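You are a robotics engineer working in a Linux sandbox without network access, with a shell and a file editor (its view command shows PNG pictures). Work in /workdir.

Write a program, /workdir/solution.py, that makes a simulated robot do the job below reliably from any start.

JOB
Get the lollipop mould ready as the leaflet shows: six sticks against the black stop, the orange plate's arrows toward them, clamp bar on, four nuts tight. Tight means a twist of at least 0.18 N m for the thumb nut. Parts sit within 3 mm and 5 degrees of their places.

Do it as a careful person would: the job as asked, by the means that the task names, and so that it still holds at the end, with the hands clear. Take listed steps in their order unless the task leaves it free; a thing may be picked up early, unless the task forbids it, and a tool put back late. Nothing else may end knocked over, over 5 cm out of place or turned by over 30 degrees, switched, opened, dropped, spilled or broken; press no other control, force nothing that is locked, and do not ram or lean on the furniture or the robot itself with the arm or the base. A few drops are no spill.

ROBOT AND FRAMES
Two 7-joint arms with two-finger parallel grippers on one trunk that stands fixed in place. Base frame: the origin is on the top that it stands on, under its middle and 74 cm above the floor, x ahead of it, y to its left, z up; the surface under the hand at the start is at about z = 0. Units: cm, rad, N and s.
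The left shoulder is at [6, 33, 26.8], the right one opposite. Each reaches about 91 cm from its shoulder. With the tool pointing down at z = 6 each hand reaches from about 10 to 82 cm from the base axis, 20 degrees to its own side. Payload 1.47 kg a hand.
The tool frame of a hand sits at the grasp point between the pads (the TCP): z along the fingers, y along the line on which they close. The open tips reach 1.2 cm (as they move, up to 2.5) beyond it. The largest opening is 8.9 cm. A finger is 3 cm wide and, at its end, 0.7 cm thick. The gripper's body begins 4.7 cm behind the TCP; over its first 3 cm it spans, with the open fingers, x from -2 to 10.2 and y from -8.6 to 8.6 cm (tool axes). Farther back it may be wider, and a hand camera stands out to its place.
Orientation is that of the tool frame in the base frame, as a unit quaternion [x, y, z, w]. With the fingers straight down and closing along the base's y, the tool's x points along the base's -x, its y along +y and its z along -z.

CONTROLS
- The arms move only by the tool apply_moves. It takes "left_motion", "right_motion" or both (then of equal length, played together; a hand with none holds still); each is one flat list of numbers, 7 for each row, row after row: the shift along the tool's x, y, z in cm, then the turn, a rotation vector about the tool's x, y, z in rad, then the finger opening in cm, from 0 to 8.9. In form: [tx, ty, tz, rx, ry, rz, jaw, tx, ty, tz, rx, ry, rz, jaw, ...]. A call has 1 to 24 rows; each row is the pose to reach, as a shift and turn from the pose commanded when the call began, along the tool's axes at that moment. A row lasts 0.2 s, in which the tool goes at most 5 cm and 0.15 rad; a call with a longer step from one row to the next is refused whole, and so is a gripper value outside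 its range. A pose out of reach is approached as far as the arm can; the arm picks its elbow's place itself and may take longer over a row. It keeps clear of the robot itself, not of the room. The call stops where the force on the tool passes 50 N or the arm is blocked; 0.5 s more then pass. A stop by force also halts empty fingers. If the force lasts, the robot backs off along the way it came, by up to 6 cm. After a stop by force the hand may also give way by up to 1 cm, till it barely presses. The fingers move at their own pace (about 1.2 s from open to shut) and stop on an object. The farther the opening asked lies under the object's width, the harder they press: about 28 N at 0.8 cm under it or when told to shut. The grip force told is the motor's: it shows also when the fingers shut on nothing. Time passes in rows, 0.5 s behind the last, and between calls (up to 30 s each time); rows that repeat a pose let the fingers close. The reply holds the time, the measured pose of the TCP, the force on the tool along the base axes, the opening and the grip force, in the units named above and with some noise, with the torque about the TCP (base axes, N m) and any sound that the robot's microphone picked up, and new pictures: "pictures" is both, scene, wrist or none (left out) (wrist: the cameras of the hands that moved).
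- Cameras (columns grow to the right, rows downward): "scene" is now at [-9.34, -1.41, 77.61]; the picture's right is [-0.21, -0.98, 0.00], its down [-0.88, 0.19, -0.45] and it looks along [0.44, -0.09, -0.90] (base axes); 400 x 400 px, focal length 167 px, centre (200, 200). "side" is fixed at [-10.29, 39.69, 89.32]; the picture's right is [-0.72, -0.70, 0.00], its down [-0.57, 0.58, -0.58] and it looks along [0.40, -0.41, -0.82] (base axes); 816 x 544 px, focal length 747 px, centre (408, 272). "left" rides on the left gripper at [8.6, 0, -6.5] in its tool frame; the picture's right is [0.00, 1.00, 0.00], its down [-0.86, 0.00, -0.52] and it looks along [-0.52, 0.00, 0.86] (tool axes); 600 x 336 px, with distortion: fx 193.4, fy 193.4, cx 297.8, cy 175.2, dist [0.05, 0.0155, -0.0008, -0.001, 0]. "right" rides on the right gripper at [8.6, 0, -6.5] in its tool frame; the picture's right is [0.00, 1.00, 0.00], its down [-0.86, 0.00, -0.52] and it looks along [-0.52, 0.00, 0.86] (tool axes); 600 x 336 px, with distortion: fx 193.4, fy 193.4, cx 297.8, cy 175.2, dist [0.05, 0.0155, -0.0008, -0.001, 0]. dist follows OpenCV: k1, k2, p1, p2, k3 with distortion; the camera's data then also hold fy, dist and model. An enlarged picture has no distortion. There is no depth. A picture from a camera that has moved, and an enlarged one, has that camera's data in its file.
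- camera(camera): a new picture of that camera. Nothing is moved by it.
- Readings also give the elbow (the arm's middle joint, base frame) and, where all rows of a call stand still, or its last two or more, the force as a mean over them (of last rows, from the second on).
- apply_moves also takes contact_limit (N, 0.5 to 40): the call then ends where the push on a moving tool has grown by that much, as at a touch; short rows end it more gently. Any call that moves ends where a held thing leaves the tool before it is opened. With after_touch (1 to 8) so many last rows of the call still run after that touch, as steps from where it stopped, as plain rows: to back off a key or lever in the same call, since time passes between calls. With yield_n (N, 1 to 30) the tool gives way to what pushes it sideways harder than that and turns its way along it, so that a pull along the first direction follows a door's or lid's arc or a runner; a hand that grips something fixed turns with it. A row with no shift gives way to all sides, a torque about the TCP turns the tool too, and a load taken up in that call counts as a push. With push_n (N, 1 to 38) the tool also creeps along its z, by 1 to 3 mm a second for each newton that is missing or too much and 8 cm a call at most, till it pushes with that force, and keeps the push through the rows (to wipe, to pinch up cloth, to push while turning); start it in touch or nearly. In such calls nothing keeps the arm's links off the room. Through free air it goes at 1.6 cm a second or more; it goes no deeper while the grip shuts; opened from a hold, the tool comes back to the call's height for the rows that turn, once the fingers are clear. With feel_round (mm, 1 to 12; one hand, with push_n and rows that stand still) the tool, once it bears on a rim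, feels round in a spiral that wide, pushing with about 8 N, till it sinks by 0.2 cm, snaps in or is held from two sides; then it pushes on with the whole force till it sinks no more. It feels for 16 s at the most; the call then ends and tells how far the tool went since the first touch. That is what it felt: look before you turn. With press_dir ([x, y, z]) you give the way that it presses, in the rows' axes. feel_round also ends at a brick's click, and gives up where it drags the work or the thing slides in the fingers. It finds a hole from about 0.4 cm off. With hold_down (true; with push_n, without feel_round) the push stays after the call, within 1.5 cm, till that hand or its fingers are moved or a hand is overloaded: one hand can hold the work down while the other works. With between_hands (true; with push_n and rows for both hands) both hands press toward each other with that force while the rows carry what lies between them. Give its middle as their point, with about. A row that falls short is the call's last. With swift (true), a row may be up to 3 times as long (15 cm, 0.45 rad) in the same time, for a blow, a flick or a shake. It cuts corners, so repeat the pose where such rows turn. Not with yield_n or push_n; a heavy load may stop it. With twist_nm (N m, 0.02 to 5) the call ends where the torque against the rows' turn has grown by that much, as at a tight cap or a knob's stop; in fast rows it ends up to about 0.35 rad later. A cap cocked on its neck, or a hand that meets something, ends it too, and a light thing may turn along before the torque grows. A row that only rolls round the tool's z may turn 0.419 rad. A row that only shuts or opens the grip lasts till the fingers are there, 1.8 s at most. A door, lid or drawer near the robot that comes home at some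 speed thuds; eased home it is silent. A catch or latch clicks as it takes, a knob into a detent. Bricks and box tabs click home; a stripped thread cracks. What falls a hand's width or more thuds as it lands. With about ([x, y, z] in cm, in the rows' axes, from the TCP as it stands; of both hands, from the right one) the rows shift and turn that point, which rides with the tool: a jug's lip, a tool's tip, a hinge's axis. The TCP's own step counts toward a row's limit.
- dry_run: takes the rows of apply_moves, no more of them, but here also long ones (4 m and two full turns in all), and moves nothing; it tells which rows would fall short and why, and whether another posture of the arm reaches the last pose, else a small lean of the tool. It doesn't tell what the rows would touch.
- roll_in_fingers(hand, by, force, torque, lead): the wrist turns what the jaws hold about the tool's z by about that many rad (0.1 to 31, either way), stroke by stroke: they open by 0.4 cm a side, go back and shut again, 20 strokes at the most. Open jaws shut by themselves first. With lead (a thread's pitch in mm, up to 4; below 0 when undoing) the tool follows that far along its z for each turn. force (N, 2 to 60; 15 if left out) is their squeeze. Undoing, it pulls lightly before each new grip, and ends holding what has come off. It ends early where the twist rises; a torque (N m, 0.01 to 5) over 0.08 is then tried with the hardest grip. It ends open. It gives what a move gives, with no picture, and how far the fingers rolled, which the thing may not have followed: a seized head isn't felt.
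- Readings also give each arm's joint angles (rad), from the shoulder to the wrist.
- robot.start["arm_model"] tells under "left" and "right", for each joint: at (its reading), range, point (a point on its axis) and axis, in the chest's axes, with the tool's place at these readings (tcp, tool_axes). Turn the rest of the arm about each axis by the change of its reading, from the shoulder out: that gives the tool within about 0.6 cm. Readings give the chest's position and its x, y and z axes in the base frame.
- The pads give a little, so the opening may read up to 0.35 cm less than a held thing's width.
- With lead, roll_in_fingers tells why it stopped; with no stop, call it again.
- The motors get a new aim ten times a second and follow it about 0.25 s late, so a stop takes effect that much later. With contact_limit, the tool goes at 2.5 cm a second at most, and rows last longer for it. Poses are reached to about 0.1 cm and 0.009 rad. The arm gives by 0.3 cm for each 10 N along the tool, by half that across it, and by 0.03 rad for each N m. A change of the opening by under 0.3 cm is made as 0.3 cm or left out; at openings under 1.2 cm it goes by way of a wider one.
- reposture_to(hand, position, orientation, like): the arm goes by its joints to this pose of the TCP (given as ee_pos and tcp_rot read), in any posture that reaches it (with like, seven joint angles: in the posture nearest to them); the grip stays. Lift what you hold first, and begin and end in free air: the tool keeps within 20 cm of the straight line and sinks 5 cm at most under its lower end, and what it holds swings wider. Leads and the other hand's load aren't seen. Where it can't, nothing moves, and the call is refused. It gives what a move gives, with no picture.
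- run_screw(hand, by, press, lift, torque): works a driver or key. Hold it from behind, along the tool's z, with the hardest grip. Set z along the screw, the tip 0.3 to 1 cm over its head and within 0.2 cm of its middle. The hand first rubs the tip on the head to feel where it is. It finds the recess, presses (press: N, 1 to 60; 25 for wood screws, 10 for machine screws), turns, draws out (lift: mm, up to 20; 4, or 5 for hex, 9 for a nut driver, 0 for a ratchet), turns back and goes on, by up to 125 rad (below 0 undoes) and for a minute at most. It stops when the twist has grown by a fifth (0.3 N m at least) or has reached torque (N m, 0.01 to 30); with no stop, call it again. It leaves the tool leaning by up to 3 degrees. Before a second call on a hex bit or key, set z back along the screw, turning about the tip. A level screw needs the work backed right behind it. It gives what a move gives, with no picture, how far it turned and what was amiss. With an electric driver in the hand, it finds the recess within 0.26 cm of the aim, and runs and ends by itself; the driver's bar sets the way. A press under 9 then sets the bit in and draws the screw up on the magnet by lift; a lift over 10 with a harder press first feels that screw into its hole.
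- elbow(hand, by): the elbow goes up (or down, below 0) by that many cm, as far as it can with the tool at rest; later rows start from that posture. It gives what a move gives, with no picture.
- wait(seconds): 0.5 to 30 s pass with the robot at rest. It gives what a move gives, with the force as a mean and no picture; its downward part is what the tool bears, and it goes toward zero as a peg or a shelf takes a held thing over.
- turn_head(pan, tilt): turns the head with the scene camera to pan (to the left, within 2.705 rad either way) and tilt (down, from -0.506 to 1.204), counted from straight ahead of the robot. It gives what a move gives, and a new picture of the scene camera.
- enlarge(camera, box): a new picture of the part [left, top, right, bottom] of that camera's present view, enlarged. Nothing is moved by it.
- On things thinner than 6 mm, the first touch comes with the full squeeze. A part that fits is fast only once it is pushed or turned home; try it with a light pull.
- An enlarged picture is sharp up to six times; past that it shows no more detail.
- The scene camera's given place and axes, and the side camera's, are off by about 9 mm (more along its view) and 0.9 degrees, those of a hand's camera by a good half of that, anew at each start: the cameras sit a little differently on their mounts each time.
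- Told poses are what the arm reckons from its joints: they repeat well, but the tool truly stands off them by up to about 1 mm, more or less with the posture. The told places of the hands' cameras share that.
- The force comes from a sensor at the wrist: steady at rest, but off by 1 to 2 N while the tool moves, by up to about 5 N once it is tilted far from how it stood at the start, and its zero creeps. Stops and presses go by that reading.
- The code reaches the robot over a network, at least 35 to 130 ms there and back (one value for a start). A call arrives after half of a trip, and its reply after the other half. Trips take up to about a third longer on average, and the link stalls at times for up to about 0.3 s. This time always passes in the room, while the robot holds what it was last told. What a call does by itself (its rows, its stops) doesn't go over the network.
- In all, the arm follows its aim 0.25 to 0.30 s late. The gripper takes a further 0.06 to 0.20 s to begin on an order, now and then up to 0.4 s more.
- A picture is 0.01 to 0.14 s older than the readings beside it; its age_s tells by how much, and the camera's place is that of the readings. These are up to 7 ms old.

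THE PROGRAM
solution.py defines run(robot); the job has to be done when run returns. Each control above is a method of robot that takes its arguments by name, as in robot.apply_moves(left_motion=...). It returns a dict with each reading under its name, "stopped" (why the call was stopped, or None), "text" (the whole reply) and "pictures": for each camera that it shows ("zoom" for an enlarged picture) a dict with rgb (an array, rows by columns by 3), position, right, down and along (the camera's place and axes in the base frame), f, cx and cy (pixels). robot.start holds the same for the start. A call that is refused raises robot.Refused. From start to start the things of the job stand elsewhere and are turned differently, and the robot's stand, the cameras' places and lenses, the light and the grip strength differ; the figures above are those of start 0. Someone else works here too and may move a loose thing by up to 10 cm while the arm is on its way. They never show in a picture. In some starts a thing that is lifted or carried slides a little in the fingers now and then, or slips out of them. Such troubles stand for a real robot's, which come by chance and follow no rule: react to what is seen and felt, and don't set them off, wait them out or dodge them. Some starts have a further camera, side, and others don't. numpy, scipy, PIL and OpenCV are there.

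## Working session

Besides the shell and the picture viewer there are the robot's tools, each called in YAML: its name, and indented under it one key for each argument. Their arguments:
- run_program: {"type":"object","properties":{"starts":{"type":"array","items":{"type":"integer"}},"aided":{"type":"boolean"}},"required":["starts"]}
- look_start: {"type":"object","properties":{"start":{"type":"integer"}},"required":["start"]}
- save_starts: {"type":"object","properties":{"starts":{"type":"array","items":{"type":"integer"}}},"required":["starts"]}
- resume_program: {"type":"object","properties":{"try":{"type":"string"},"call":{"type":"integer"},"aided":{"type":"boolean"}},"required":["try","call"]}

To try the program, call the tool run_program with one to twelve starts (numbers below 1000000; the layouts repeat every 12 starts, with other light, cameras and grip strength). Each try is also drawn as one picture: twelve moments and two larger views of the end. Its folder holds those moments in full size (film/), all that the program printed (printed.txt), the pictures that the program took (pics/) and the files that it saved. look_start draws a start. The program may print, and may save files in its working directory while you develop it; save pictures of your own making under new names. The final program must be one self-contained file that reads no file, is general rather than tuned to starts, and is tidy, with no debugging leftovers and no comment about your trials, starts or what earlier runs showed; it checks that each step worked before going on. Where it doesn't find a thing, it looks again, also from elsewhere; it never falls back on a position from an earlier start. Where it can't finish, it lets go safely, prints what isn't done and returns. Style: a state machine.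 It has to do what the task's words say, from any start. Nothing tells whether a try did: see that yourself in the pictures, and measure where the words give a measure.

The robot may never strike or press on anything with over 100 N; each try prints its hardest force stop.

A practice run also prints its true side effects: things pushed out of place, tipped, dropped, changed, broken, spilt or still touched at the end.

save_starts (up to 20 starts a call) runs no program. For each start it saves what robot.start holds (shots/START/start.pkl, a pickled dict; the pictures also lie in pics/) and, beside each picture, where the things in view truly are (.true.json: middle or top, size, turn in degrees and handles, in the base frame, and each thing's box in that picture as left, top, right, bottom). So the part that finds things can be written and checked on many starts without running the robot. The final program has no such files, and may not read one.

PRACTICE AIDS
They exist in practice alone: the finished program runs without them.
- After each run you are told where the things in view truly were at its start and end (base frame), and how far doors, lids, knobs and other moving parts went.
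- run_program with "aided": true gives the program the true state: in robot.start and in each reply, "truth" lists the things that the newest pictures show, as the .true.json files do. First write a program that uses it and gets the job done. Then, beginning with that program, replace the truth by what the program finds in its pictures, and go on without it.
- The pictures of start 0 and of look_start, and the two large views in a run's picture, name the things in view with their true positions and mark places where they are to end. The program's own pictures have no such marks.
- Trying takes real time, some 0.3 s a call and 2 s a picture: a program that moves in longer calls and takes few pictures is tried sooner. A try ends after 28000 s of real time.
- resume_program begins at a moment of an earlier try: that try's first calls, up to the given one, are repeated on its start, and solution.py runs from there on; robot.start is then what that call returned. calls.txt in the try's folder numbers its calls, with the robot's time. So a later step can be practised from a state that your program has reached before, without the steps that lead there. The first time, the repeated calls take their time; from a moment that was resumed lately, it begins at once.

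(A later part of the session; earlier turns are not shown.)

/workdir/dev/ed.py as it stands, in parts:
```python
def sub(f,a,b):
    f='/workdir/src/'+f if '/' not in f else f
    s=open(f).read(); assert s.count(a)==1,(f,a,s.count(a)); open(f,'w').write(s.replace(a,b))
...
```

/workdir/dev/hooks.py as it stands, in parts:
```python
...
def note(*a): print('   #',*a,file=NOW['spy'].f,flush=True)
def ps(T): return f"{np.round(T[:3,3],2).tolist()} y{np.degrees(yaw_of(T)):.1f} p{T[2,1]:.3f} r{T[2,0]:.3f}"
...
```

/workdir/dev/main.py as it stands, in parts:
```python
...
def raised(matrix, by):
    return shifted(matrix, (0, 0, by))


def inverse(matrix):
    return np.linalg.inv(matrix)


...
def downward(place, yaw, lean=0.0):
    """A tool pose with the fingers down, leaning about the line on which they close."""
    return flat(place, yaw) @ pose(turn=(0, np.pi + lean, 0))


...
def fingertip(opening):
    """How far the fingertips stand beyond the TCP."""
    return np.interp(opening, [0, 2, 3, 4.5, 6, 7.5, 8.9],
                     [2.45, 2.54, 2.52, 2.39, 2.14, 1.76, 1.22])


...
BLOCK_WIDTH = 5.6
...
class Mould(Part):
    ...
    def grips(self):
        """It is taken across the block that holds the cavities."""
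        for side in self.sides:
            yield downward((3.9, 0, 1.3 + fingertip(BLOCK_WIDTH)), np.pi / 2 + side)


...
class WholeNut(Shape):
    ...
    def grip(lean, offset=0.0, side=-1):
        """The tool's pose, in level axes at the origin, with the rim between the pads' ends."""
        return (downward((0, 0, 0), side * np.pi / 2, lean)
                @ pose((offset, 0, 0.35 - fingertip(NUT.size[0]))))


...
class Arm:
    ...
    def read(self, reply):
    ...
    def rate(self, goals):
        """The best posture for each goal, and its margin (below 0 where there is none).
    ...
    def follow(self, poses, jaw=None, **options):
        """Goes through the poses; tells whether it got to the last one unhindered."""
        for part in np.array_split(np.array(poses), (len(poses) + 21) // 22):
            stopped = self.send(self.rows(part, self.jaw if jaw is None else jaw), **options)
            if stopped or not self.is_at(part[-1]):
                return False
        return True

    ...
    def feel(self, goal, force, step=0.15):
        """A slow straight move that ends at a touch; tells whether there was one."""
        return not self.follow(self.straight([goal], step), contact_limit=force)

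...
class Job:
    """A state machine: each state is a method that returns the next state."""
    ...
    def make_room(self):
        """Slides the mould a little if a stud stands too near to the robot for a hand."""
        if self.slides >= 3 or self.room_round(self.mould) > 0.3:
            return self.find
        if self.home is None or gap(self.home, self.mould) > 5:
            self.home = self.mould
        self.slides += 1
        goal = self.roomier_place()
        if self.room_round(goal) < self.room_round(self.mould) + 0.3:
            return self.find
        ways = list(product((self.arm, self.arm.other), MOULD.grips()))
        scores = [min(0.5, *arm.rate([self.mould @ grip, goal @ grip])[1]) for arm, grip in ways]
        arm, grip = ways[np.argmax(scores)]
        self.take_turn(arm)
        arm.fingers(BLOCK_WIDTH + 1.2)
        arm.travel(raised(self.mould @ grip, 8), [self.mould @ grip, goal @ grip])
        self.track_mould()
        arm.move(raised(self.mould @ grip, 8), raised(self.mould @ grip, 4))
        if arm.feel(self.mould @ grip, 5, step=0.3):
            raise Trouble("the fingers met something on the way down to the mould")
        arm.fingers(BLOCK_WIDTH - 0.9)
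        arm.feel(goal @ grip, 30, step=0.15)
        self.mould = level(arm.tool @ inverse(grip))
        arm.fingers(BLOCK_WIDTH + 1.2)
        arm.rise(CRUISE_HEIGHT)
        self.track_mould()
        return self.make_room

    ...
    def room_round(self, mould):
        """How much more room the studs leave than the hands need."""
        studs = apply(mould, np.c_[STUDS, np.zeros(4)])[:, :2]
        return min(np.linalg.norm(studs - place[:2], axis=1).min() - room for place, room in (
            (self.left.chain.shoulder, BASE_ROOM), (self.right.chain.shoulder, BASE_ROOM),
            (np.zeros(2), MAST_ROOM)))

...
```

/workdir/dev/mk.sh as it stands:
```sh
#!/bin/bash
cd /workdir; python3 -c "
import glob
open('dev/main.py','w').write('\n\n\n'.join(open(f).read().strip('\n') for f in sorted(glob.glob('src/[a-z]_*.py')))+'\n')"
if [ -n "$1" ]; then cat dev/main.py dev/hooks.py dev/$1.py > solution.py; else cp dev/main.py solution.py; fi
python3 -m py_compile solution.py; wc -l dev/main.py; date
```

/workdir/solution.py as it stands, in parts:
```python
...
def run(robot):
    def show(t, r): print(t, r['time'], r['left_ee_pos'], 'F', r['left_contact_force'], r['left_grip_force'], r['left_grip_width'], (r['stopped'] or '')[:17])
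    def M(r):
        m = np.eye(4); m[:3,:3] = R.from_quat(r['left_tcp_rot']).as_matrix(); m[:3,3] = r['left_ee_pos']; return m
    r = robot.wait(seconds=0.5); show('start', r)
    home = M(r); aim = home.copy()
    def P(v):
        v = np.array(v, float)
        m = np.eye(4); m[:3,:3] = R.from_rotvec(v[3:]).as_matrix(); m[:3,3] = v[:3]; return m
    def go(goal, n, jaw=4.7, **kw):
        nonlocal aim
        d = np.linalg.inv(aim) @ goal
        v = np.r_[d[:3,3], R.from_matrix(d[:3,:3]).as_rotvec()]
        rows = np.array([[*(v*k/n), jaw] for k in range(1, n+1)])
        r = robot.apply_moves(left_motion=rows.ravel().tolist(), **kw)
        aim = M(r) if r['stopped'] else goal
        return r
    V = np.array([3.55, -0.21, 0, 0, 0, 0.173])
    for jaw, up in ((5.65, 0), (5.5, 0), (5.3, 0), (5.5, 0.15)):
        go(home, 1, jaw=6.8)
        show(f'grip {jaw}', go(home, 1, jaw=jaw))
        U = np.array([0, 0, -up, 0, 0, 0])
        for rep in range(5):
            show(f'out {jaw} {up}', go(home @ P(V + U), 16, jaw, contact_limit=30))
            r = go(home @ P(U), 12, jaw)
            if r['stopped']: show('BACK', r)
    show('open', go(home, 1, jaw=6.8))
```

resume_program:
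  try: "036_start154"
  call: 40

```text
start 154: the program ran to its end; ended at 212 s after 50 calls; force stops 2, the hardest at 50 N; side effects: none; picture: runs/043_start154/film.png
truly, at the start (base frame, cm): lollipop mould base middle [20.1, 14.7, 2.0], turned -96.0 degrees; lollipop stick middle [35.8, 55.6, 1.9], turned -94.0 degrees; lollipop stick middle [35.5, 52.0, 1.9], turned -94.0 degrees; lollipop stick middle [35.3, 48.4, 1.9], turned -94.0 degrees; lollipop stick middle [35.0, 44.9, 1.9], turned -94.0 degrees; lollipop stick middle [34.7, 41.3, 1.9], turned -94.0 degrees; lollipop stick middle [34.5, 37.7, 1.9], turned -94.0 degrees; mould top plate middle [22.0, -18.9, 1.9], turned -91.0 degrees; clamp bar middle [14.0, -18.9, 1.8], turned -91.0 degrees; thumb nut middle [19.0, 48.4, 0.8], turned -73.0 degrees; thumb nut middle [16.7, 35.5, 0.8], turned -68.0 degrees; thumb nut middle [18.9, 42.1, 0.8], turned -109.0 degrees; thumb nut middle [31.7, 25.3, 0.8], turned -88.0 degrees; mould leaflet middle [52.8, 18.1, 13.3], turned -92.0 degrees; stick rest middle [35.1, 46.6, 1.1], turned -94.0 degrees; cocoa butter tub middle [63.5, 48.5, 4.8], turned -90.0 degrees
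truly, at the end (base frame, cm): lollipop mould base middle [21.2, 23.3, 2.0], turned -97.0 degrees; lollipop stick middle [35.8, 55.7, 1.9], turned -94.0 degrees; lollipop stick middle [35.6, 52.1, 1.9], turned -94.0 degrees; lollipop stick middle [35.3, 48.5, 1.9], turned -94.0 degrees; lollipop stick middle [35.0, 44.9, 1.9], turned -94.0 degrees; lollipop stick middle [34.7, 41.3, 1.9], turned -94.0 degrees; lollipop stick middle [34.5, 37.8, 1.9], turned -94.0 degrees; mould top plate middle [22.0, -18.9, 1.9], turned -91.0 degrees; clamp bar middle [14.0, -18.9, 1.8], turned -91.0 degrees; thumb nut middle [19.0, 48.4, 0.8], turned -73.0 degrees; thumb nut middle [15.0, 38.4, 0.8], turned -112.0 degrees; thumb nut middle [18.9, 42.1, 0.8], turned -109.0 degrees; thumb nut middle [31.7, 25.3, 0.8], turned -88.0 degrees; mould leaflet middle [52.8, 18.1, 13.3], turned -92.0 degrees; plate rest middle [18.0, -18.9, 0.7], turned -91.0 degrees; stick rest middle [35.1, 46.6, 1.1], turned -94.0 degrees
start 64.2 [23.83, 14.35, 3.47] F [1.3, -1.0, 0.0] 25.9 5.59 
grip 5.65 66.8 [23.83, 14.34, 3.46] F [-0.1, -0.1, 0.2] 0.0 5.67 
out 5.65 0 70.7 [23.61, 11.07, 3.41] F [-3.5, 7.1, 2.4] 16.2 5.85 
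BACK 73.7 [24.02, 13.11, 3.59] F [0.8, -0.1, 0.0] 0.3 5.72 stopped in row 9 
out 5.65 0 78.1 [23.65, 11.11, 3.42] F [1.2, 8.5, 2.3] 15.5 5.77 
BACK 80.3 [23.88, 12.86, 3.56] F [2.4, -0.6, 1.2] 1.5 5.67 stopped in row 8 
out 5.65 0 84.8 [23.6, 11.09, 3.44] F [-2.4, 7.2, 0.9] 16.0 5.77 
BACK 87.0 [23.94, 12.61, 3.61] F [3.0, 0.4, -1.2] 1.3 5.67 stopped in row 7 
out 5.65 0 91.5 [23.65, 11.1, 3.43] F [1.9, 8.0, 3.6] 16.6 5.77 
BACK 94.0 [23.83, 12.84, 3.42] F [0.3, -0.5, -0.5] 2.6 5.67 stopped in row 7 
out 5.65 0 98.5 [23.48, 10.99, 3.35] F [-7.2, 5.7, 4.4] 15.7 5.72 
BACK 100.7 [23.94, 12.56, 3.58] F [2.9, -0.2, -0.1] 1.2 5.72 stopped in row 7 
grip 5.5 103.6 [24.02, 14.29, 3.64] F [7.6, 1.4, 3.5] 18.6 5.88 
out 5.5 0 106.9 [23.41, 12.26, 3.43] F [0.7, -3.4, -0.1] 17.1 5.59 stopped in row 14
out 5.5 0 112.3 [23.64, 13.37, 3.39] F [-1.4, -2.7, 0.2] 3.8 5.59 stopped in row 9 
BACK 114.6 [23.68, 13.82, 3.39] F [-2.5, 0.7, 3.8] 16.6 5.59 stopped in row 5 
out 5.5 0 119.0 [23.43, 11.2, 3.35] F [-6.9, 7.2, 4.1] 16.8 5.77 
out 5.5 0 126.0 [23.49, 11.24, 3.44] F [-2.7, 7.9, 2.3] 17.4 5.64 
out 5.5 0 131.1 [23.74, 13.3, 3.45] F [-0.2, 1.4, 3.3] 16.8 5.59 stopped in row 7 
BACK 133.8 [23.85, 13.92, 3.47] F [-0.4, 0.4, 1.2] 17.3 5.59 stopped in row 9 
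grip 5.3 137.2 [23.9, 14.31, 3.48] F [3.2, 1.0, 0.1] 15.7 5.67 
out 5.3 0 141.7 [23.51, 11.21, 3.39] F [-4.3, 9.3, 5.4] 17.2 5.64 
out 5.3 0 148.7 [23.48, 11.15, 3.36] F [-3.5, 8.0, 3.7] 16.7 5.64 
out 5.3 0 156.2 [23.45, 11.18, 3.43] F [-5.7, 7.3, 3.5] 17.1 5.67 
out 5.3 0 163.2 [23.45, 11.32, 3.41] F [-7.2, 12.9, 10.9] 18.1 5.67 
out 5.3 0 169.0 [23.49, 12.94, 3.41] F [-2.4, -0.2, 3.3] 16.5 5.59 stopped in row 10
grip 5.5 175.9 [23.95, 14.23, 3.48] F [-2.3, 1.3, 4.3] 16.4 5.59 
out 5.5 0.15 180.3 [23.47, 11.23, 3.47] F [-6.0, 6.2, 3.0] 16.5 5.67 
out 5.5 0.15 187.9 [23.51, 11.33, 3.46] F [-3.0, 7.3, 2.9] 16.3 5.77 
out 5.5 0.15 195.4 [23.48, 11.29, 3.48] F [-2.4, 6.1, -2.3] 16.7 5.67 
out 5.5 0.15 202.4 [23.46, 11.27, 3.48] F [-3.2, 2.3, -6.8] 16.6 5.59 
out 5.5 0.15 207.8 [23.77, 13.38, 3.6] F [0.3, -0.7, 0.1] 16.2 5.64 stopped in row 6 
open 212.3 [23.87, 14.39, 3.46] F [0.2, -0.3, 0.1] 0.0 6.81
```

```bash
cd /workdir && grep -H "# room" runs/03[16]_start*/trace.txt | sed 's/ p-\?0\.00[0-9] r-\?0\.00[0-9]//g; s/runs\///; s/\/trace.txt: *# room//' | cut -c1-150; grep -n "room_round\|BASE_ROOM" -r src | cut -c1-140
```

```text
031_start100 [19.0, -13.42, -0.09] y-2.1 -3.1241604169455837 -> [21.5, -13.42, -0.09] y11.7 1.5169824663400764
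031_start100 [20.95, -13.39, -0.07] y7.5 0.17291897155752167 -> [20.5, -11.42, -0.09] y11.7 1.5229934201478894
031_start94 [19.95, 14.74, 0.06] y-5.9 -1.613439829456345 -> [20.95, 14.74, 0.06] y-16.2 1.5462496234198273
031_start96 [18.55, -8.52, 0.01] y-1.4 0.17907241218898662 -> [19.55, -8.52, 0.01] y5.5 1.5417499504577297
031_start99 [14.39, -11.23, 0.02] y-2.0 -4.311153227539089 -> [17.39, -8.73, 0.02] y11.7 0.7561283603330882
031_start99 [16.94, -9.49, 0.07] y10.3 -0.3122168682452475 -> [17.39, -8.73, 0.02] y11.7 0.7561283603330882
031_start99 [17.11, -9.03, -0.02] y11.3 0.29987252762819416 -> [17.89, -9.73, 0.02] y11.7 0.4181475835968538
036_start123 [14.41, -11.19, -0.05] y-2.0 -4.238803755829387 -> [17.41, -8.69, -0.05] y11.8 0.8403194236951936
036_start123 [17.18, -9.12, -0.01] y10.9 0.2303162342740528 -> [17.91, -9.69, -0.05] y11.8 0.5026816759966959
036_start123 [17.14, -9.18, -0.07] y11.0 0.175132639736157 -> [17.91, -9.69, -0.05] y11.8 0.5026816759966959
036_start124 [19.03, -13.48, 0.02] y-2.3 -3.160491910790867 -> [21.03, -11.98, 0.02] y11.5 1.6722161850200212
036_start124 [20.48, -12.33, 0.0] y7.7 0.29495094737844596 -> [21.03, -11.98, 0.02] y11.5 1.6722161850200212
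036_start130 [19.95, 14.75, 0.01] y-5.5 -1.6949860100685186 -> [19.95, 12.25, 0.01] y-15.8 1.4755503338502756
036_start135 [14.41, -11.24, -0.05] y-2.0 -4.308372010494544 -> [17.41, -8.74, -0.05] y11.7 0.7778471694101512
036_start135 [17.01, -9.45, -0.04] y10.4 -0.1958436674846613 -> [17.91, -9.74, -0.05] y11.7 0.44370576856710464
036_start135 [17.2, -9.51, -0.03] y10.5 -0.10184550265507042 -> [17.41, -8.74, -0.05] y11.7 0.7778471694101512
036_start136 [19.05, -13.44, -0.0] y-2.3 -3.1265272425128323 -> [20.55, -11.44, -0.0] y11.5 1.5122806968514588
036_start142 [19.92, 14.77, -0.0] y-5.4 -1.7189530120898535 -> [20.42, 12.27, -0.0] y-15.7 1.8942720945584863
036_start154 [19.95, 14.72, -0.05] y-5.7 -1.6300692835056179 -> [19.95, 11.72, -0.05] y-16.0 1.7783286993649678
036_start154 [19.81, 14.17, -0.05] y-8.4 -1.0041827384142898 -> [20.45, 11.72, -0.05] y-12.6 1.5154526008566158
036_start154 [19.85, 13.87, -0.02] y-9.3 -0.6509934615563537 -> [20.45, 11.72, -0.05] y-12.6 1.5154526008566158
036_start166 [19.92, 14.81, -0.03] y-5.5 -1.7214111104204228 -> [19.92, 11.81, -0.03] y-15.8 1.6780859523704788
036_start178 [19.95, 14.73, 0.02] y-5.7 -1.6463389814028169 -> [19.95, 12.23, 0.02] y-16.0 1.5251303599260062
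036_start190 [19.9, 14.86, 0.14] y-5.8 -1.712300447691316 -> [21.4, 11.86, 0.14] y-9.2 1.6227839016250076
036_start202 [19.89, 14.8, -0.08] y-5.3 -1.8144362963496476 -> [19.89, 11.8, -0.08] y-15.6 1.5850672092373372
036_start202 [19.8, 13.76, -0.08] y-10.3 -0.4713573629275416 -> [19.89, 11.8, -0.08] y-15.6 1.5850672092373372
src/g_job.py:10:BASE_ROOM, MAST_ROOM = 14.0, 10.5
src/g_job.py:96:        if self.slides >= 3 or self.room_round(self.mould) > 0.3:
src/g_job.py:102:        if self.room_round(goal) < self.room_round(self.mould) + 0.3:
src/g_job.py:514:    def room_round(self, mould):
src/g_job.py:518:            (self.left.chain.shoulder, BASE_ROOM), (self.right.chain.shoulder, BASE_ROOM),
src/g_job.py:534:        merits = [min(self.room_round(place), 1.5) - 0.1 * np.linalg.norm([x, y, 10 * turn])
```

```bash
cd /workdir && python3 - <<'E'
s=open('solution.py').read()
i=s.index("    for jaw, up in")
s=s[:i]+'''    G = P((7, 0, 0, 0, 0, 0))
    go(home, 1, jaw=6.8)
    go(home @ G, 4, jaw=6.8)
    for up in (0.5, 0.5, 0.5, 0.5, 0.35, 0.35, 0.35, 0.35, 0, 0, 0):
        show('  grip', go(home @ G, 1))
        U = np.array([0, 0, -up, 0, 0, 0])
        show('  lift', go(home @ P(U) @ G, 2))
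        r = go(home @ P(V + U) @ G, 16, contact_limit=30)
        show(f'out {up}', r)
        r = go(home @ G, 12)
        if r['stopped']: show('BACK', r)
        go(home @ G, 1, jaw=6.8)
'''
s=s.replace("[:17]", "[:75]")
open('solution.py','w').write(s)
E
```

```text
(no output)
```

resume_program:
  try: "036_start154"
  call: 40

```text
start 154: the program ran to its end; ended at 185 s after 58 calls; force stops 4, the hardest at 50 N; side effects: none; picture: runs/044_start154/film.png
truly, at the start (base frame, cm): lollipop mould base middle [20.1, 14.7, 2.0], turned -96.0 degrees; lollipop stick middle [35.8, 55.6, 1.9], turned -94.0 degrees; lollipop stick middle [35.5, 52.0, 1.9], turned -94.0 degrees; lollipop stick middle [35.3, 48.4, 1.9], turned -94.0 degrees; lollipop stick middle [35.0, 44.9, 1.9], turned -94.0 degrees; lollipop stick middle [34.7, 41.3, 1.9], turned -94.0 degrees; lollipop stick middle [34.5, 37.7, 1.9], turned -94.0 degrees; mould top plate middle [22.0, -18.9, 1.9], turned -91.0 degrees; clamp bar middle [14.0, -18.9, 1.8], turned -91.0 degrees; thumb nut middle [19.0, 48.4, 0.8], turned -73.0 degrees; thumb nut middle [16.7, 35.5, 0.8], turned -68.0 degrees; thumb nut middle [18.9, 42.1, 0.8], turned -109.0 degrees; thumb nut middle [31.7, 25.3, 0.8], turned -88.0 degrees; mould leaflet middle [52.8, 18.1, 13.3], turned -92.0 degrees; stick rest middle [35.1, 46.6, 1.1], turned -94.0 degrees; cocoa butter tub middle [63.5, 48.5, 4.8], turned -90.0 degrees
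truly, at the end (base frame, cm): lollipop mould base middle [20.4, 15.8, 2.0], turned -96.0 degrees; lollipop stick middle [35.8, 55.6, 1.9], turned -94.0 degrees; lollipop stick middle [35.5, 52.0, 1.9], turned -94.0 degrees; lollipop stick middle [35.3, 48.4, 1.9], turned -94.0 degrees; lollipop stick middle [35.0, 44.9, 1.9], turned -94.0 degrees; lollipop stick middle [34.7, 41.3, 1.9], turned -94.0 degrees; lollipop stick middle [34.5, 37.7, 1.9], turned -94.0 degrees; mould top plate middle [22.0, -18.9, 1.9], turned -91.0 degrees; clamp bar middle [14.0, -18.9, 1.8], turned -91.0 degrees; thumb nut middle [19.0, 48.4, 0.8], turned -73.0 degrees; thumb nut middle [16.7, 35.5, 0.8], turned -68.0 degrees; thumb nut middle [18.9, 42.1, 0.8], turned -109.0 degrees; thumb nut middle [31.7, 25.3, 0.8], turned -88.0 degrees; plate rest middle [18.0, -18.9, 0.7], turned -91.0 degrees; mould leaflet middle [52.8, 18.1, 13.3], turned -92.0 degrees; milk powder tub middle [63.5, -37.0, 4.8], turned -90.0 degrees
35, 3.47] F [1.3, -1.0, 0.0] 25.9 5.59 
  grip 68.5 [23.15, 7.3, 3.51] F [-2.1, 2.6, 6.2] 24.9 5.59 
  lift 69.5 [23.1, 7.39, 3.77] F [0.5, -1.7, -9.7] 24.8 5.59 
out 0.5 73.6 [21.75, 4.13, 3.81] F [-1.5, 2.4, -9.4] 24.9 5.59 
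  grip 80.0 [23.22, 7.01, 3.63] F [-3.2, 2.2, 6.6] 25.4 5.59 
  lift 81.0 [23.1, 7.41, 3.71] F [0.9, -0.4, -4.9] 25.3 5.59 
out 0.5 84.9 [21.75, 4.15, 3.85] F [-2.1, 1.9, -8.5] 25.6 5.59 
  grip 91.7 [23.31, 6.88, 3.75] F [0.1, -1.9, 0.0] 25.8 5.59 
  lift 92.8 [23.11, 7.38, 3.74] F [1.8, -3.2, -6.3] 25.1 5.59 
out 0.5 96.6 [21.75, 4.35, 3.78] F [-1.4, 4.5, 0.2] 25.6 5.59 
  grip 103.0 [23.34, 6.75, 3.84] F [1.1, -1.9, -0.2] 25.4 5.59 
  lift 104.1 [23.12, 7.34, 3.82] F [2.2, -4.1, -1.8] 25.5 5.59 
out 0.5 107.9 [21.68, 4.41, 3.84] F [-2.0, 4.6, -0.2] 24.7 5.59 
  grip 114.8 [23.31, 6.76, 3.77] F [0.1, -0.8, -0.1] 24.9 5.59 
  lift 115.9 [23.27, 7.14, 3.79] F [1.8, -4.9, -0.1] 25.4 5.59 
out 0.35 119.8 [21.7, 4.52, 3.72] F [0.4, 5.0, -0.1] 25.4 5.59 
  grip 126.7 [23.29, 6.9, 3.72] F [-2.6, 0.9, 3.7] 25.8 5.59 
  lift 127.8 [23.22, 7.25, 3.74] F [0.8, -2.7, -0.1] 24.4 5.59 
out 0.35 129.9 [22.57, 6.54, 3.73] F [0.1, -5.6, -0.5] 25.2 5.59 stopped in row 8 (left hand): the force on the tool passed its limit at 50 
  grip 136.0 [23.13, 7.08, 3.67] F [0.1, -0.9, 0.0] 25.2 5.59 
  lift 137.1 [23.16, 7.5, 3.7] F [1.6, -4.0, -4.0] 25.3 5.59 
out 0.35 141.0 [21.69, 4.59, 3.74] F [-3.4, 7.3, 0.5] 25.2 5.59 
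  grip 147.3 [23.3, 7.05, 3.74] F [2.0, -1.6, 0.2] 25.1 5.59 
  lift 148.3 [23.24, 7.32, 3.74] F [2.1, -4.3, -5.4] 25.2 5.59 
out 0.35 150.3 [22.69, 6.84, 3.75] F [-1.9, -1.5, 0.1] 25.4 5.59 stopped in row 7 (left hand): the force on the tool passed its limit at 50 
  grip 156.8 [23.11, 7.15, 3.71] F [-0.7, -1.5, 0.1] 25.1 5.59 
  lift 157.9 [23.11, 7.15, 3.71] F [1.5, -1.8, 0.2] 25.8 5.59 
out 0 161.3 [22.03, 5.26, 3.43] F [1.1, -6.0, 0.0] 24.6 5.59 stopped in row 14 (left hand): the force on the tool changed by as much as 
  grip 168.3 [23.18, 7.32, 3.49] F [-1.3, 1.4, 4.1] 25.2 5.59 
  lift 169.4 [23.17, 7.32, 3.49] F [-0.7, -1.8, 0.1] 24.6 5.59 
out 0 172.1 [22.31, 6.04, 3.41] F [0.0, 1.8, 0.0] 25.3 5.59 stopped in row 11 (left hand): the force on the tool passed its limit at 50
  grip 177.8 [23.24, 7.48, 3.5] F [0.7, 0.7, 1.0] 25.0 5.59 
  lift 178.9 [23.24, 7.48, 3.5] F [1.5, -0.4, 0.1] 24.6 5.59 
out 0 180.3 [23.05, 7.31, 3.48] F [-1.7, -0.4, 0.6] 25.5 5.59 stopped in row 4 (left hand): the force on the tool passed its limit at 50
```

```bash
cd /workdir && cat dev/t_dev.py; sed -n 1,200p dev/hooks.py | head -120; grep -n "^SLOTS\|^BLOCK_WIDTH\|^STUDS" src/*.py; sed -n '/def put_back/,/def finger_points/p' src/g_job.py
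```

```text
# ======== development hooks ========
import pickle, time, os, traceback
np.set_printoptions(precision=2, suppress=True, linewidth=200)
VIEWS=[]; NOW={'t':0,'truth':None,'tag':''}
def note(*a): print('   #',*a,file=NOW['spy'].f,flush=True)
def ps(T): return f"{np.round(T[:3,3],2).tolist()} y{np.degrees(yaw_of(T)):.1f} p{T[2,1]:.3f} r{T[2,0]:.3f}"
class Spy:
    def __init__(s,r): s.r=r; s.start=r.start; s.Refused=r.Refused; s.f=open('trace.txt','w'); s.n=0; NOW['truth']=r.start.get('truth'); NOW['spy']=s
    def __getattr__(s,k):
        def call(**kw):
            t=time.time()
            try: rep=getattr(s.r,k)(**kw)
            except s.r.Refused as e:
                print('REFUSED',k,str(e)[:200],file=s.f,flush=True); raise
            s.n+=1
            if 'time' in rep: NOW['t']=rep['time']
            if rep.get('truth'): NOW['truth']=rep['truth']
            h=kw.get('hand') or ('left' if 'left_motion' in kw else 'right' if 'right_motion' in kw else None)
            o=f"{s.n} {NOW['t']:.1f} {k[:5]} "
            if k=='dry_run': o+=rep['text'].replace('\n',' ')[:200]
            elif h:
                T=pose(rep[h+'_ee_pos'],Rotation.from_quat(rep[h+'_tcp_rot']).as_rotvec())
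                o+=f"{h[0].upper()}{len(kw.get(h+'_motion',[]))//7} {rep[h+'_ee_pos']} y{np.degrees(yaw_of(T)):.1f} l{lean_of(T):.2f} w{rep[h+'_grip_width']} g{rep[h+'_grip_force']} F{rep[h+'_contact_force']} T{rep[h+'_wrist_torque']} q{np.round(rep[h+'_joint angles'],1).tolist()} ".replace(', ',',')+rep['text'].split('head pan')[-1].partition('\n')[2].replace('\n',' ')[:200]
            elif k=='wait': return rep
            elif k=='enlarge': o+=f"{kw['box']} view{len(VIEWS)}"
            print(o,file=s.f,flush=True)
            return rep
        return call
_look=Arm.look
def look(self,*a,**k):
    v=_look(self,*a,**k)
    VIEWS.append(dict(tag=NOW['tag'],side=self.side,t=NOW['t'],truth=NOW['truth'],rgb=v.rgb,f=v.focal,centre=v.centre,tool=v.tool.copy(),mount=v.mount.copy(),told=self.told_mount,opening=v.opening,fits=[])); v.index=len(VIEWS)-1
    return v
Arm.look=look
_fit=Fit.__init__
def fit_init(self,shape,guess,spread,views,hidden_by=()):
    _fit(self,shape,guess,spread,views,hidden_by)
    name=getattr(shape,'name','assembly')
    if NOW['tag'].endswith('calibrate'): note('fit',name,[v.index for v in views],f'sup {self.support:.2f}',ps(self.place))
    for v in views: VIEWS[v.index]['fits'].append(dict(name=name,guess=guess,place=self.place,spread=spread,support=self.support,hidden=list(hidden_by),shape=(shape.edges,shape.rods,shape.boxes) if name=='assembly' else None,views=[w.index for w in views]))
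Fit.__init__=fit_init
_best=best_fit
def best_fit(shape,guess,usual,unusual,views,*a,**k):
    f=_best(shape,guess,usual,unusual,views,*a,**k); d=inverse(guess)@f.place
    views[0].best=f; VIEWS[views[0].index].setdefault('best',[]).append(dict(name=getattr(shape,'name','assembly'),guess=guess,place=f.place,support=f.support))
    if not NOW['tag'].endswith('survey'): note('fit',getattr(shape,'name','assembly'),[v.index for v in views],f'sup {f.support:.2f}',ps(f.place),'d',np.round(np.r_[10*d[:3,3],1e3*turn_of(d)],1).tolist())
    return f
_loc=WholeNut.locate
def locate(self,m,views):
    f=_loc(self,m,views); note('lies',[v.index for v in views],f'sup {f.support:.2f}',f.place[:3,3].round(2),'tilt',round(np.degrees(tilt_of(f.place))),'true',[(t['centre'],t['tilt']) for t in NOW['truth'] or [] if 'thumb nut' in t['name'] and np.linalg.norm(t['centre']-f.place[:3,3])<2]); return f
WholeNut.locate=locate
def dump(): pickle.dump(VIEWS,open('views.pkl','wb'))
def truth_near(frame,place,part):
    key={STICK:'lollipop stick',PLATE:'top plate',BAR:'clamp bar',NUT:'thumb nut'}[part]
    T=[t for t in NOW['truth'] or [] if key in t['name']]
    if not T: return None
    t=min(T,key=lambda t:np.linalg.norm(t['centre']-place[:3,3]))
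    return apply(inverse(frame),np.array(t['centre'])-(0,0,part.middle)).round(2).tolist(),t['yaw']
def save(J,name):
    d=dict(state=name,arm=J.arm.side,todo=len(J.todo),job={k:getattr(J,k) for k in 'mould known loose grip holding home slides on_stud askew missed'.split()},
      assembly=(J.assembly.edges,J.assembly.rods,J.assembly.boxes),start={k:J.robot.start[k] for k in('arm_model','chest position')},
      arms={a.side:{k:(getattr(a,k) if k!='lens' else a.lens) for k in 'jaw resting mould load lens told_mount mount calibrated'.split()} for a in(J.left,J.right)})
    pickle.dump(d,open(f"state_{NOW['spy'].n}.pkl",'wb'))
def restore(robot,path):
    d=pickle.load(open(path,'rb')); st=dict(robot.start); st.update(d['start']); st['pictures']={s:d['arms'][s]['lens'] for s in d['arms']}
    spy=Spy(robot); spy.start=st; spy.n=int(path.split('_')[-1][:-4])
    if 'left_ee_pos' not in st: st.update({k:v for k,v in robot.wait(seconds=0.5).items() if k!='pictures'}); spy.n+=1
    J=Job(spy)
    for k,v in d['job'].items(): setattr(J,k,v)
    for a in(J.left,J.right):
        for k,v in d['arms'][a.side].items(): setattr(a,k,v)
    J.arm=getattr(J,d['arm']); J.done,J.todo=J.todo[:-d['todo']],J.todo[-d['todo']:]
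    J.width=J.part.size[0]; J.assembly=Shape([d['assembly'][0]],*d['assembly'][1:]); J.prepare=getattr(J,d['state'])
    return J
RESUME=None
def _wrap(name):
    f=getattr(Job,name)
    def g(self,*a,**k):
        NOW['tag']=(self.step.name if self.todo else '')+':'+name
        if name!='make_room': print('==',NOW['tag'],f"t={NOW['t']:.0f} call={NOW['spy'].n}",file=NOW['spy'].f,flush=True)
        if name in('find','screw','carry','make_room'): save(self,name)
        try: r=f(self,*a,**k)
        except Trouble as e: note('TROUBLE',name,e); raise
        if name=='roomier_place': note('room',ps(self.mould),self.room_round(self.mould),'->',ps(r),self.room_round(r))
        if name=='survey': note('found',[ps(p) for p in r])
        if name=='calibrate': d=inverse(self.arm.told_mount)@self.arm.mount; note('mount',d[:3,3],turn_of(d)*1e3,ps(self.mould))
        if name=='measure_grip': note('part in tool',ps(inverse(self.grip)),'true',truth_near(self.arm.tool,self.arm.tool@inverse(self.grip),self.part))
        if name=='track_mould' and self.holding: note('grip',inverse(self.grip)[:3,3].round(2).tolist(),'true',truth_near(self.arm.tool,self.arm.tool@inverse(self.grip),self.part))
        if name=='approach': note('true',truth_near(self.loose,self.loose,self.part))
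        if name=='check_place': note('true',truth_near(self.seat,self.seat,self.part))
        if name=='choose_roll': note('roll',ps(r[0]),'lean',round(lean_of(r[1]),2),'w',r[2],'to',ps(r[3]@r[1]),'lean',round(lean_of(r[3]@r[1]),2))
        if name=='roll_over': note('rolled',[(t['centre'],t['tilt']) for t in NOW['truth'] or [] if 'thumb nut' in t['name']])
        if name=='choose_sweep': note('sweep',r[0].side,np.round(r[1:3],2))
        if name=='next_step' and STOP_AFTER and self.done[-1].name==STOP_AFTER: return None
        return r
    g.__name__=name
    setattr(Job,name,g)
STOP_AFTER=None
for _n in 'prepare find approach roll_over choose_roll pick carry lay lower make_room check_place roomier_place inspect screw next_step recover put_back give_up finish survey calibrate track_mould measure_grip choose_sweep'.split(): _wrap(_n)
def run(robot):
    t0=time.time()
    try: (restore(robot,RESUME) if RESUME else Job(Spy(robot))).run()
    except Exception: traceback.print_exc()
    finally: dump()
    print(f"sim {NOW['t']:.0f}s real {time.time()-t0:.0f}s")
src/d_parts.py:5:SLOTS = 4.0 * (np.arange(6) - 2.5)
src/d_parts.py:6:STUDS = [(3.9, 13.1), (-3.9, -13.1), (3.9, -13.1), (-3.9, 13.1)]
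src/d_parts.py:9:BLOCK_WIDTH = 5.6
    def put_back(self):
        """Sets down what is held where it came from."""
        arm, pick = self.arm, self.loose @ self.grip
        if np.hypot(*(arm.aim - pick)[:2, 3]) > 1 or angle_between(arm.aim, pick) > 0.1:
            height = CRUISE_HEIGHT if isinstance(self.part, Strip) else CARRY_HEIGHT
            arm.rise(height)
            arm.travel(raised(pick, height - pick[2, 3]), [pick])
        arm.feel(raised(pick, -0.3), 4, step=0.3)
        if not self.askew:
            self.missed.append(pick)
        self.let_go()
        return self.recover

    def give_up(self):
        """Sets down what is held: where it came from, or else right here."""
        if self.holding and self.has_hold():
            try:
                self.put_back()
            except Trouble:
                self.arm.feel(raised(self.arm.aim, -self.arm.aim[2, 3]), 4, step=0.3)
        self.let_go()
        return self.finish

    def finish(self):
        """Takes the hand clear of the work."""
        self.arm.park()

    # Hands

    def take_turn(self, arm):
        """Makes this the working arm."""
        if arm is not self.arm:
            self.arm.park()
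            self.arm = arm
        arm.mould = self.mould
        if not arm.calibrated:
            self.calibrate()

    def go_above(self, pick):
        """The pick counts as missed until the caller knows better."""
        self.missed.append(pick)
        self.arm.travel(raised(pick, CRUISE_HEIGHT - pick[2, 3]), [pick])
        if not self.arm.in_reach(self.arm.straight([pick], 1.0)):
            raise Trouble(f"the {self.arm.side} hand cannot get down to it")

    def has_hold(self):
        return abs(self.arm.width - self.width) < 0.3 and self.arm.jaw < self.width

    def check_hold(self):
        if not self.has_hold():
            raise Trouble("it slipped out of the fingers")

    def let_go(self):
        self.arm.fingers(max(self.arm.jaw, self.width + (0.55 if self.part is BAR else 0.9)))
        self.holding, self.askew, self.arm.load = False, False, []

    def finger_points(self, tools):
```

```bash
cd /workdir && rm -rf src_v7 && cp -r src src_v7 && cd dev && python3 - <<'E'
from ed import *
sub('../src/d_parts.py', '''        """It is taken across the block that holds the cavities."""
        for side in self.sides:
            yield downward((3.9, 0, 1.3 + fingertip(BLOCK_WIDTH)), np.pi / 2 + side)
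''', '''        """It is taken across the block that holds the cavities, between the last two at an end."""
        for end, side in product((-8, 8), self.sides):
            yield downward((3.9, end, 1.3 + fingertip(BLOCK_WIDTH)), np.pi / 2 + side)
''')
sub('../src/g_job.py', '''        """Slides the mould a little if a stud stands too near to the robot for a hand."""
''', '''        """Drags the mould a little if a stud stands too near to the robot for a hand.

        The hand takes the leading end, if it can, and holds that just clear of the table.
        """
''')
sub('../src/g_job.py', '''        scores = [min(0.5, *arm.rate([self.mould @ grip, goal @ grip])[1]) for arm, grip in ways]
''', '''        ahead = (inverse(self.mould) @ goal)[1, 3]
        scores = [min(0.5, *arm.rate([self.mould @ grip, goal @ grip])[1])
                  * (3 if ahead * grip[1, 3] > 4 else 1) for arm, grip in ways]
''')
sub('../src/g_job.py', '''        arm.feel(goal @ grip, 30, step=0.15)
        self.mould''', '''        arm.follow([raised(arm.aim, 0.5)])
        arm.feel(raised(goal @ grip, 0.5), 30, step=0.2)
        arm.follow([raised(arm.aim, -0.5)])
        self.mould''')
open('t_room.py','w').write('''
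def _stop(self):
    note('final room', ps(self.mould), self.room_round(self.mould), self.slides)
    print('room', round(self.room_round(self.mould),2), 'slides', self.slides)
    self.todo = []
    return self.finish
Job.find = _stop
''')
E
cd .. && cat dev/ed.py && dev/mk.sh t_room && awk 'length>100' dev/main.py
```

```text
def sub(f,a,b):
    f='/workdir/src/'+f if '/' not in f else f
    s=open(f).read(); assert s.count(a)==1,(f,a,s.count(a)); open(f,'w').write(s.replace(a,b))
def between(f,a,b,new):
    f='/workdir/src/'+f if '/' not in f else f
    s=open(f).read(); assert s.count(a)==1,(f,a,s.count(a)); i=s.index(a); j=s.index(b,i+1) if b else len(s); open(f,'w').write(s[:i]+new+s[j:])
1871 dev/main.py
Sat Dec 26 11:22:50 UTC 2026
```

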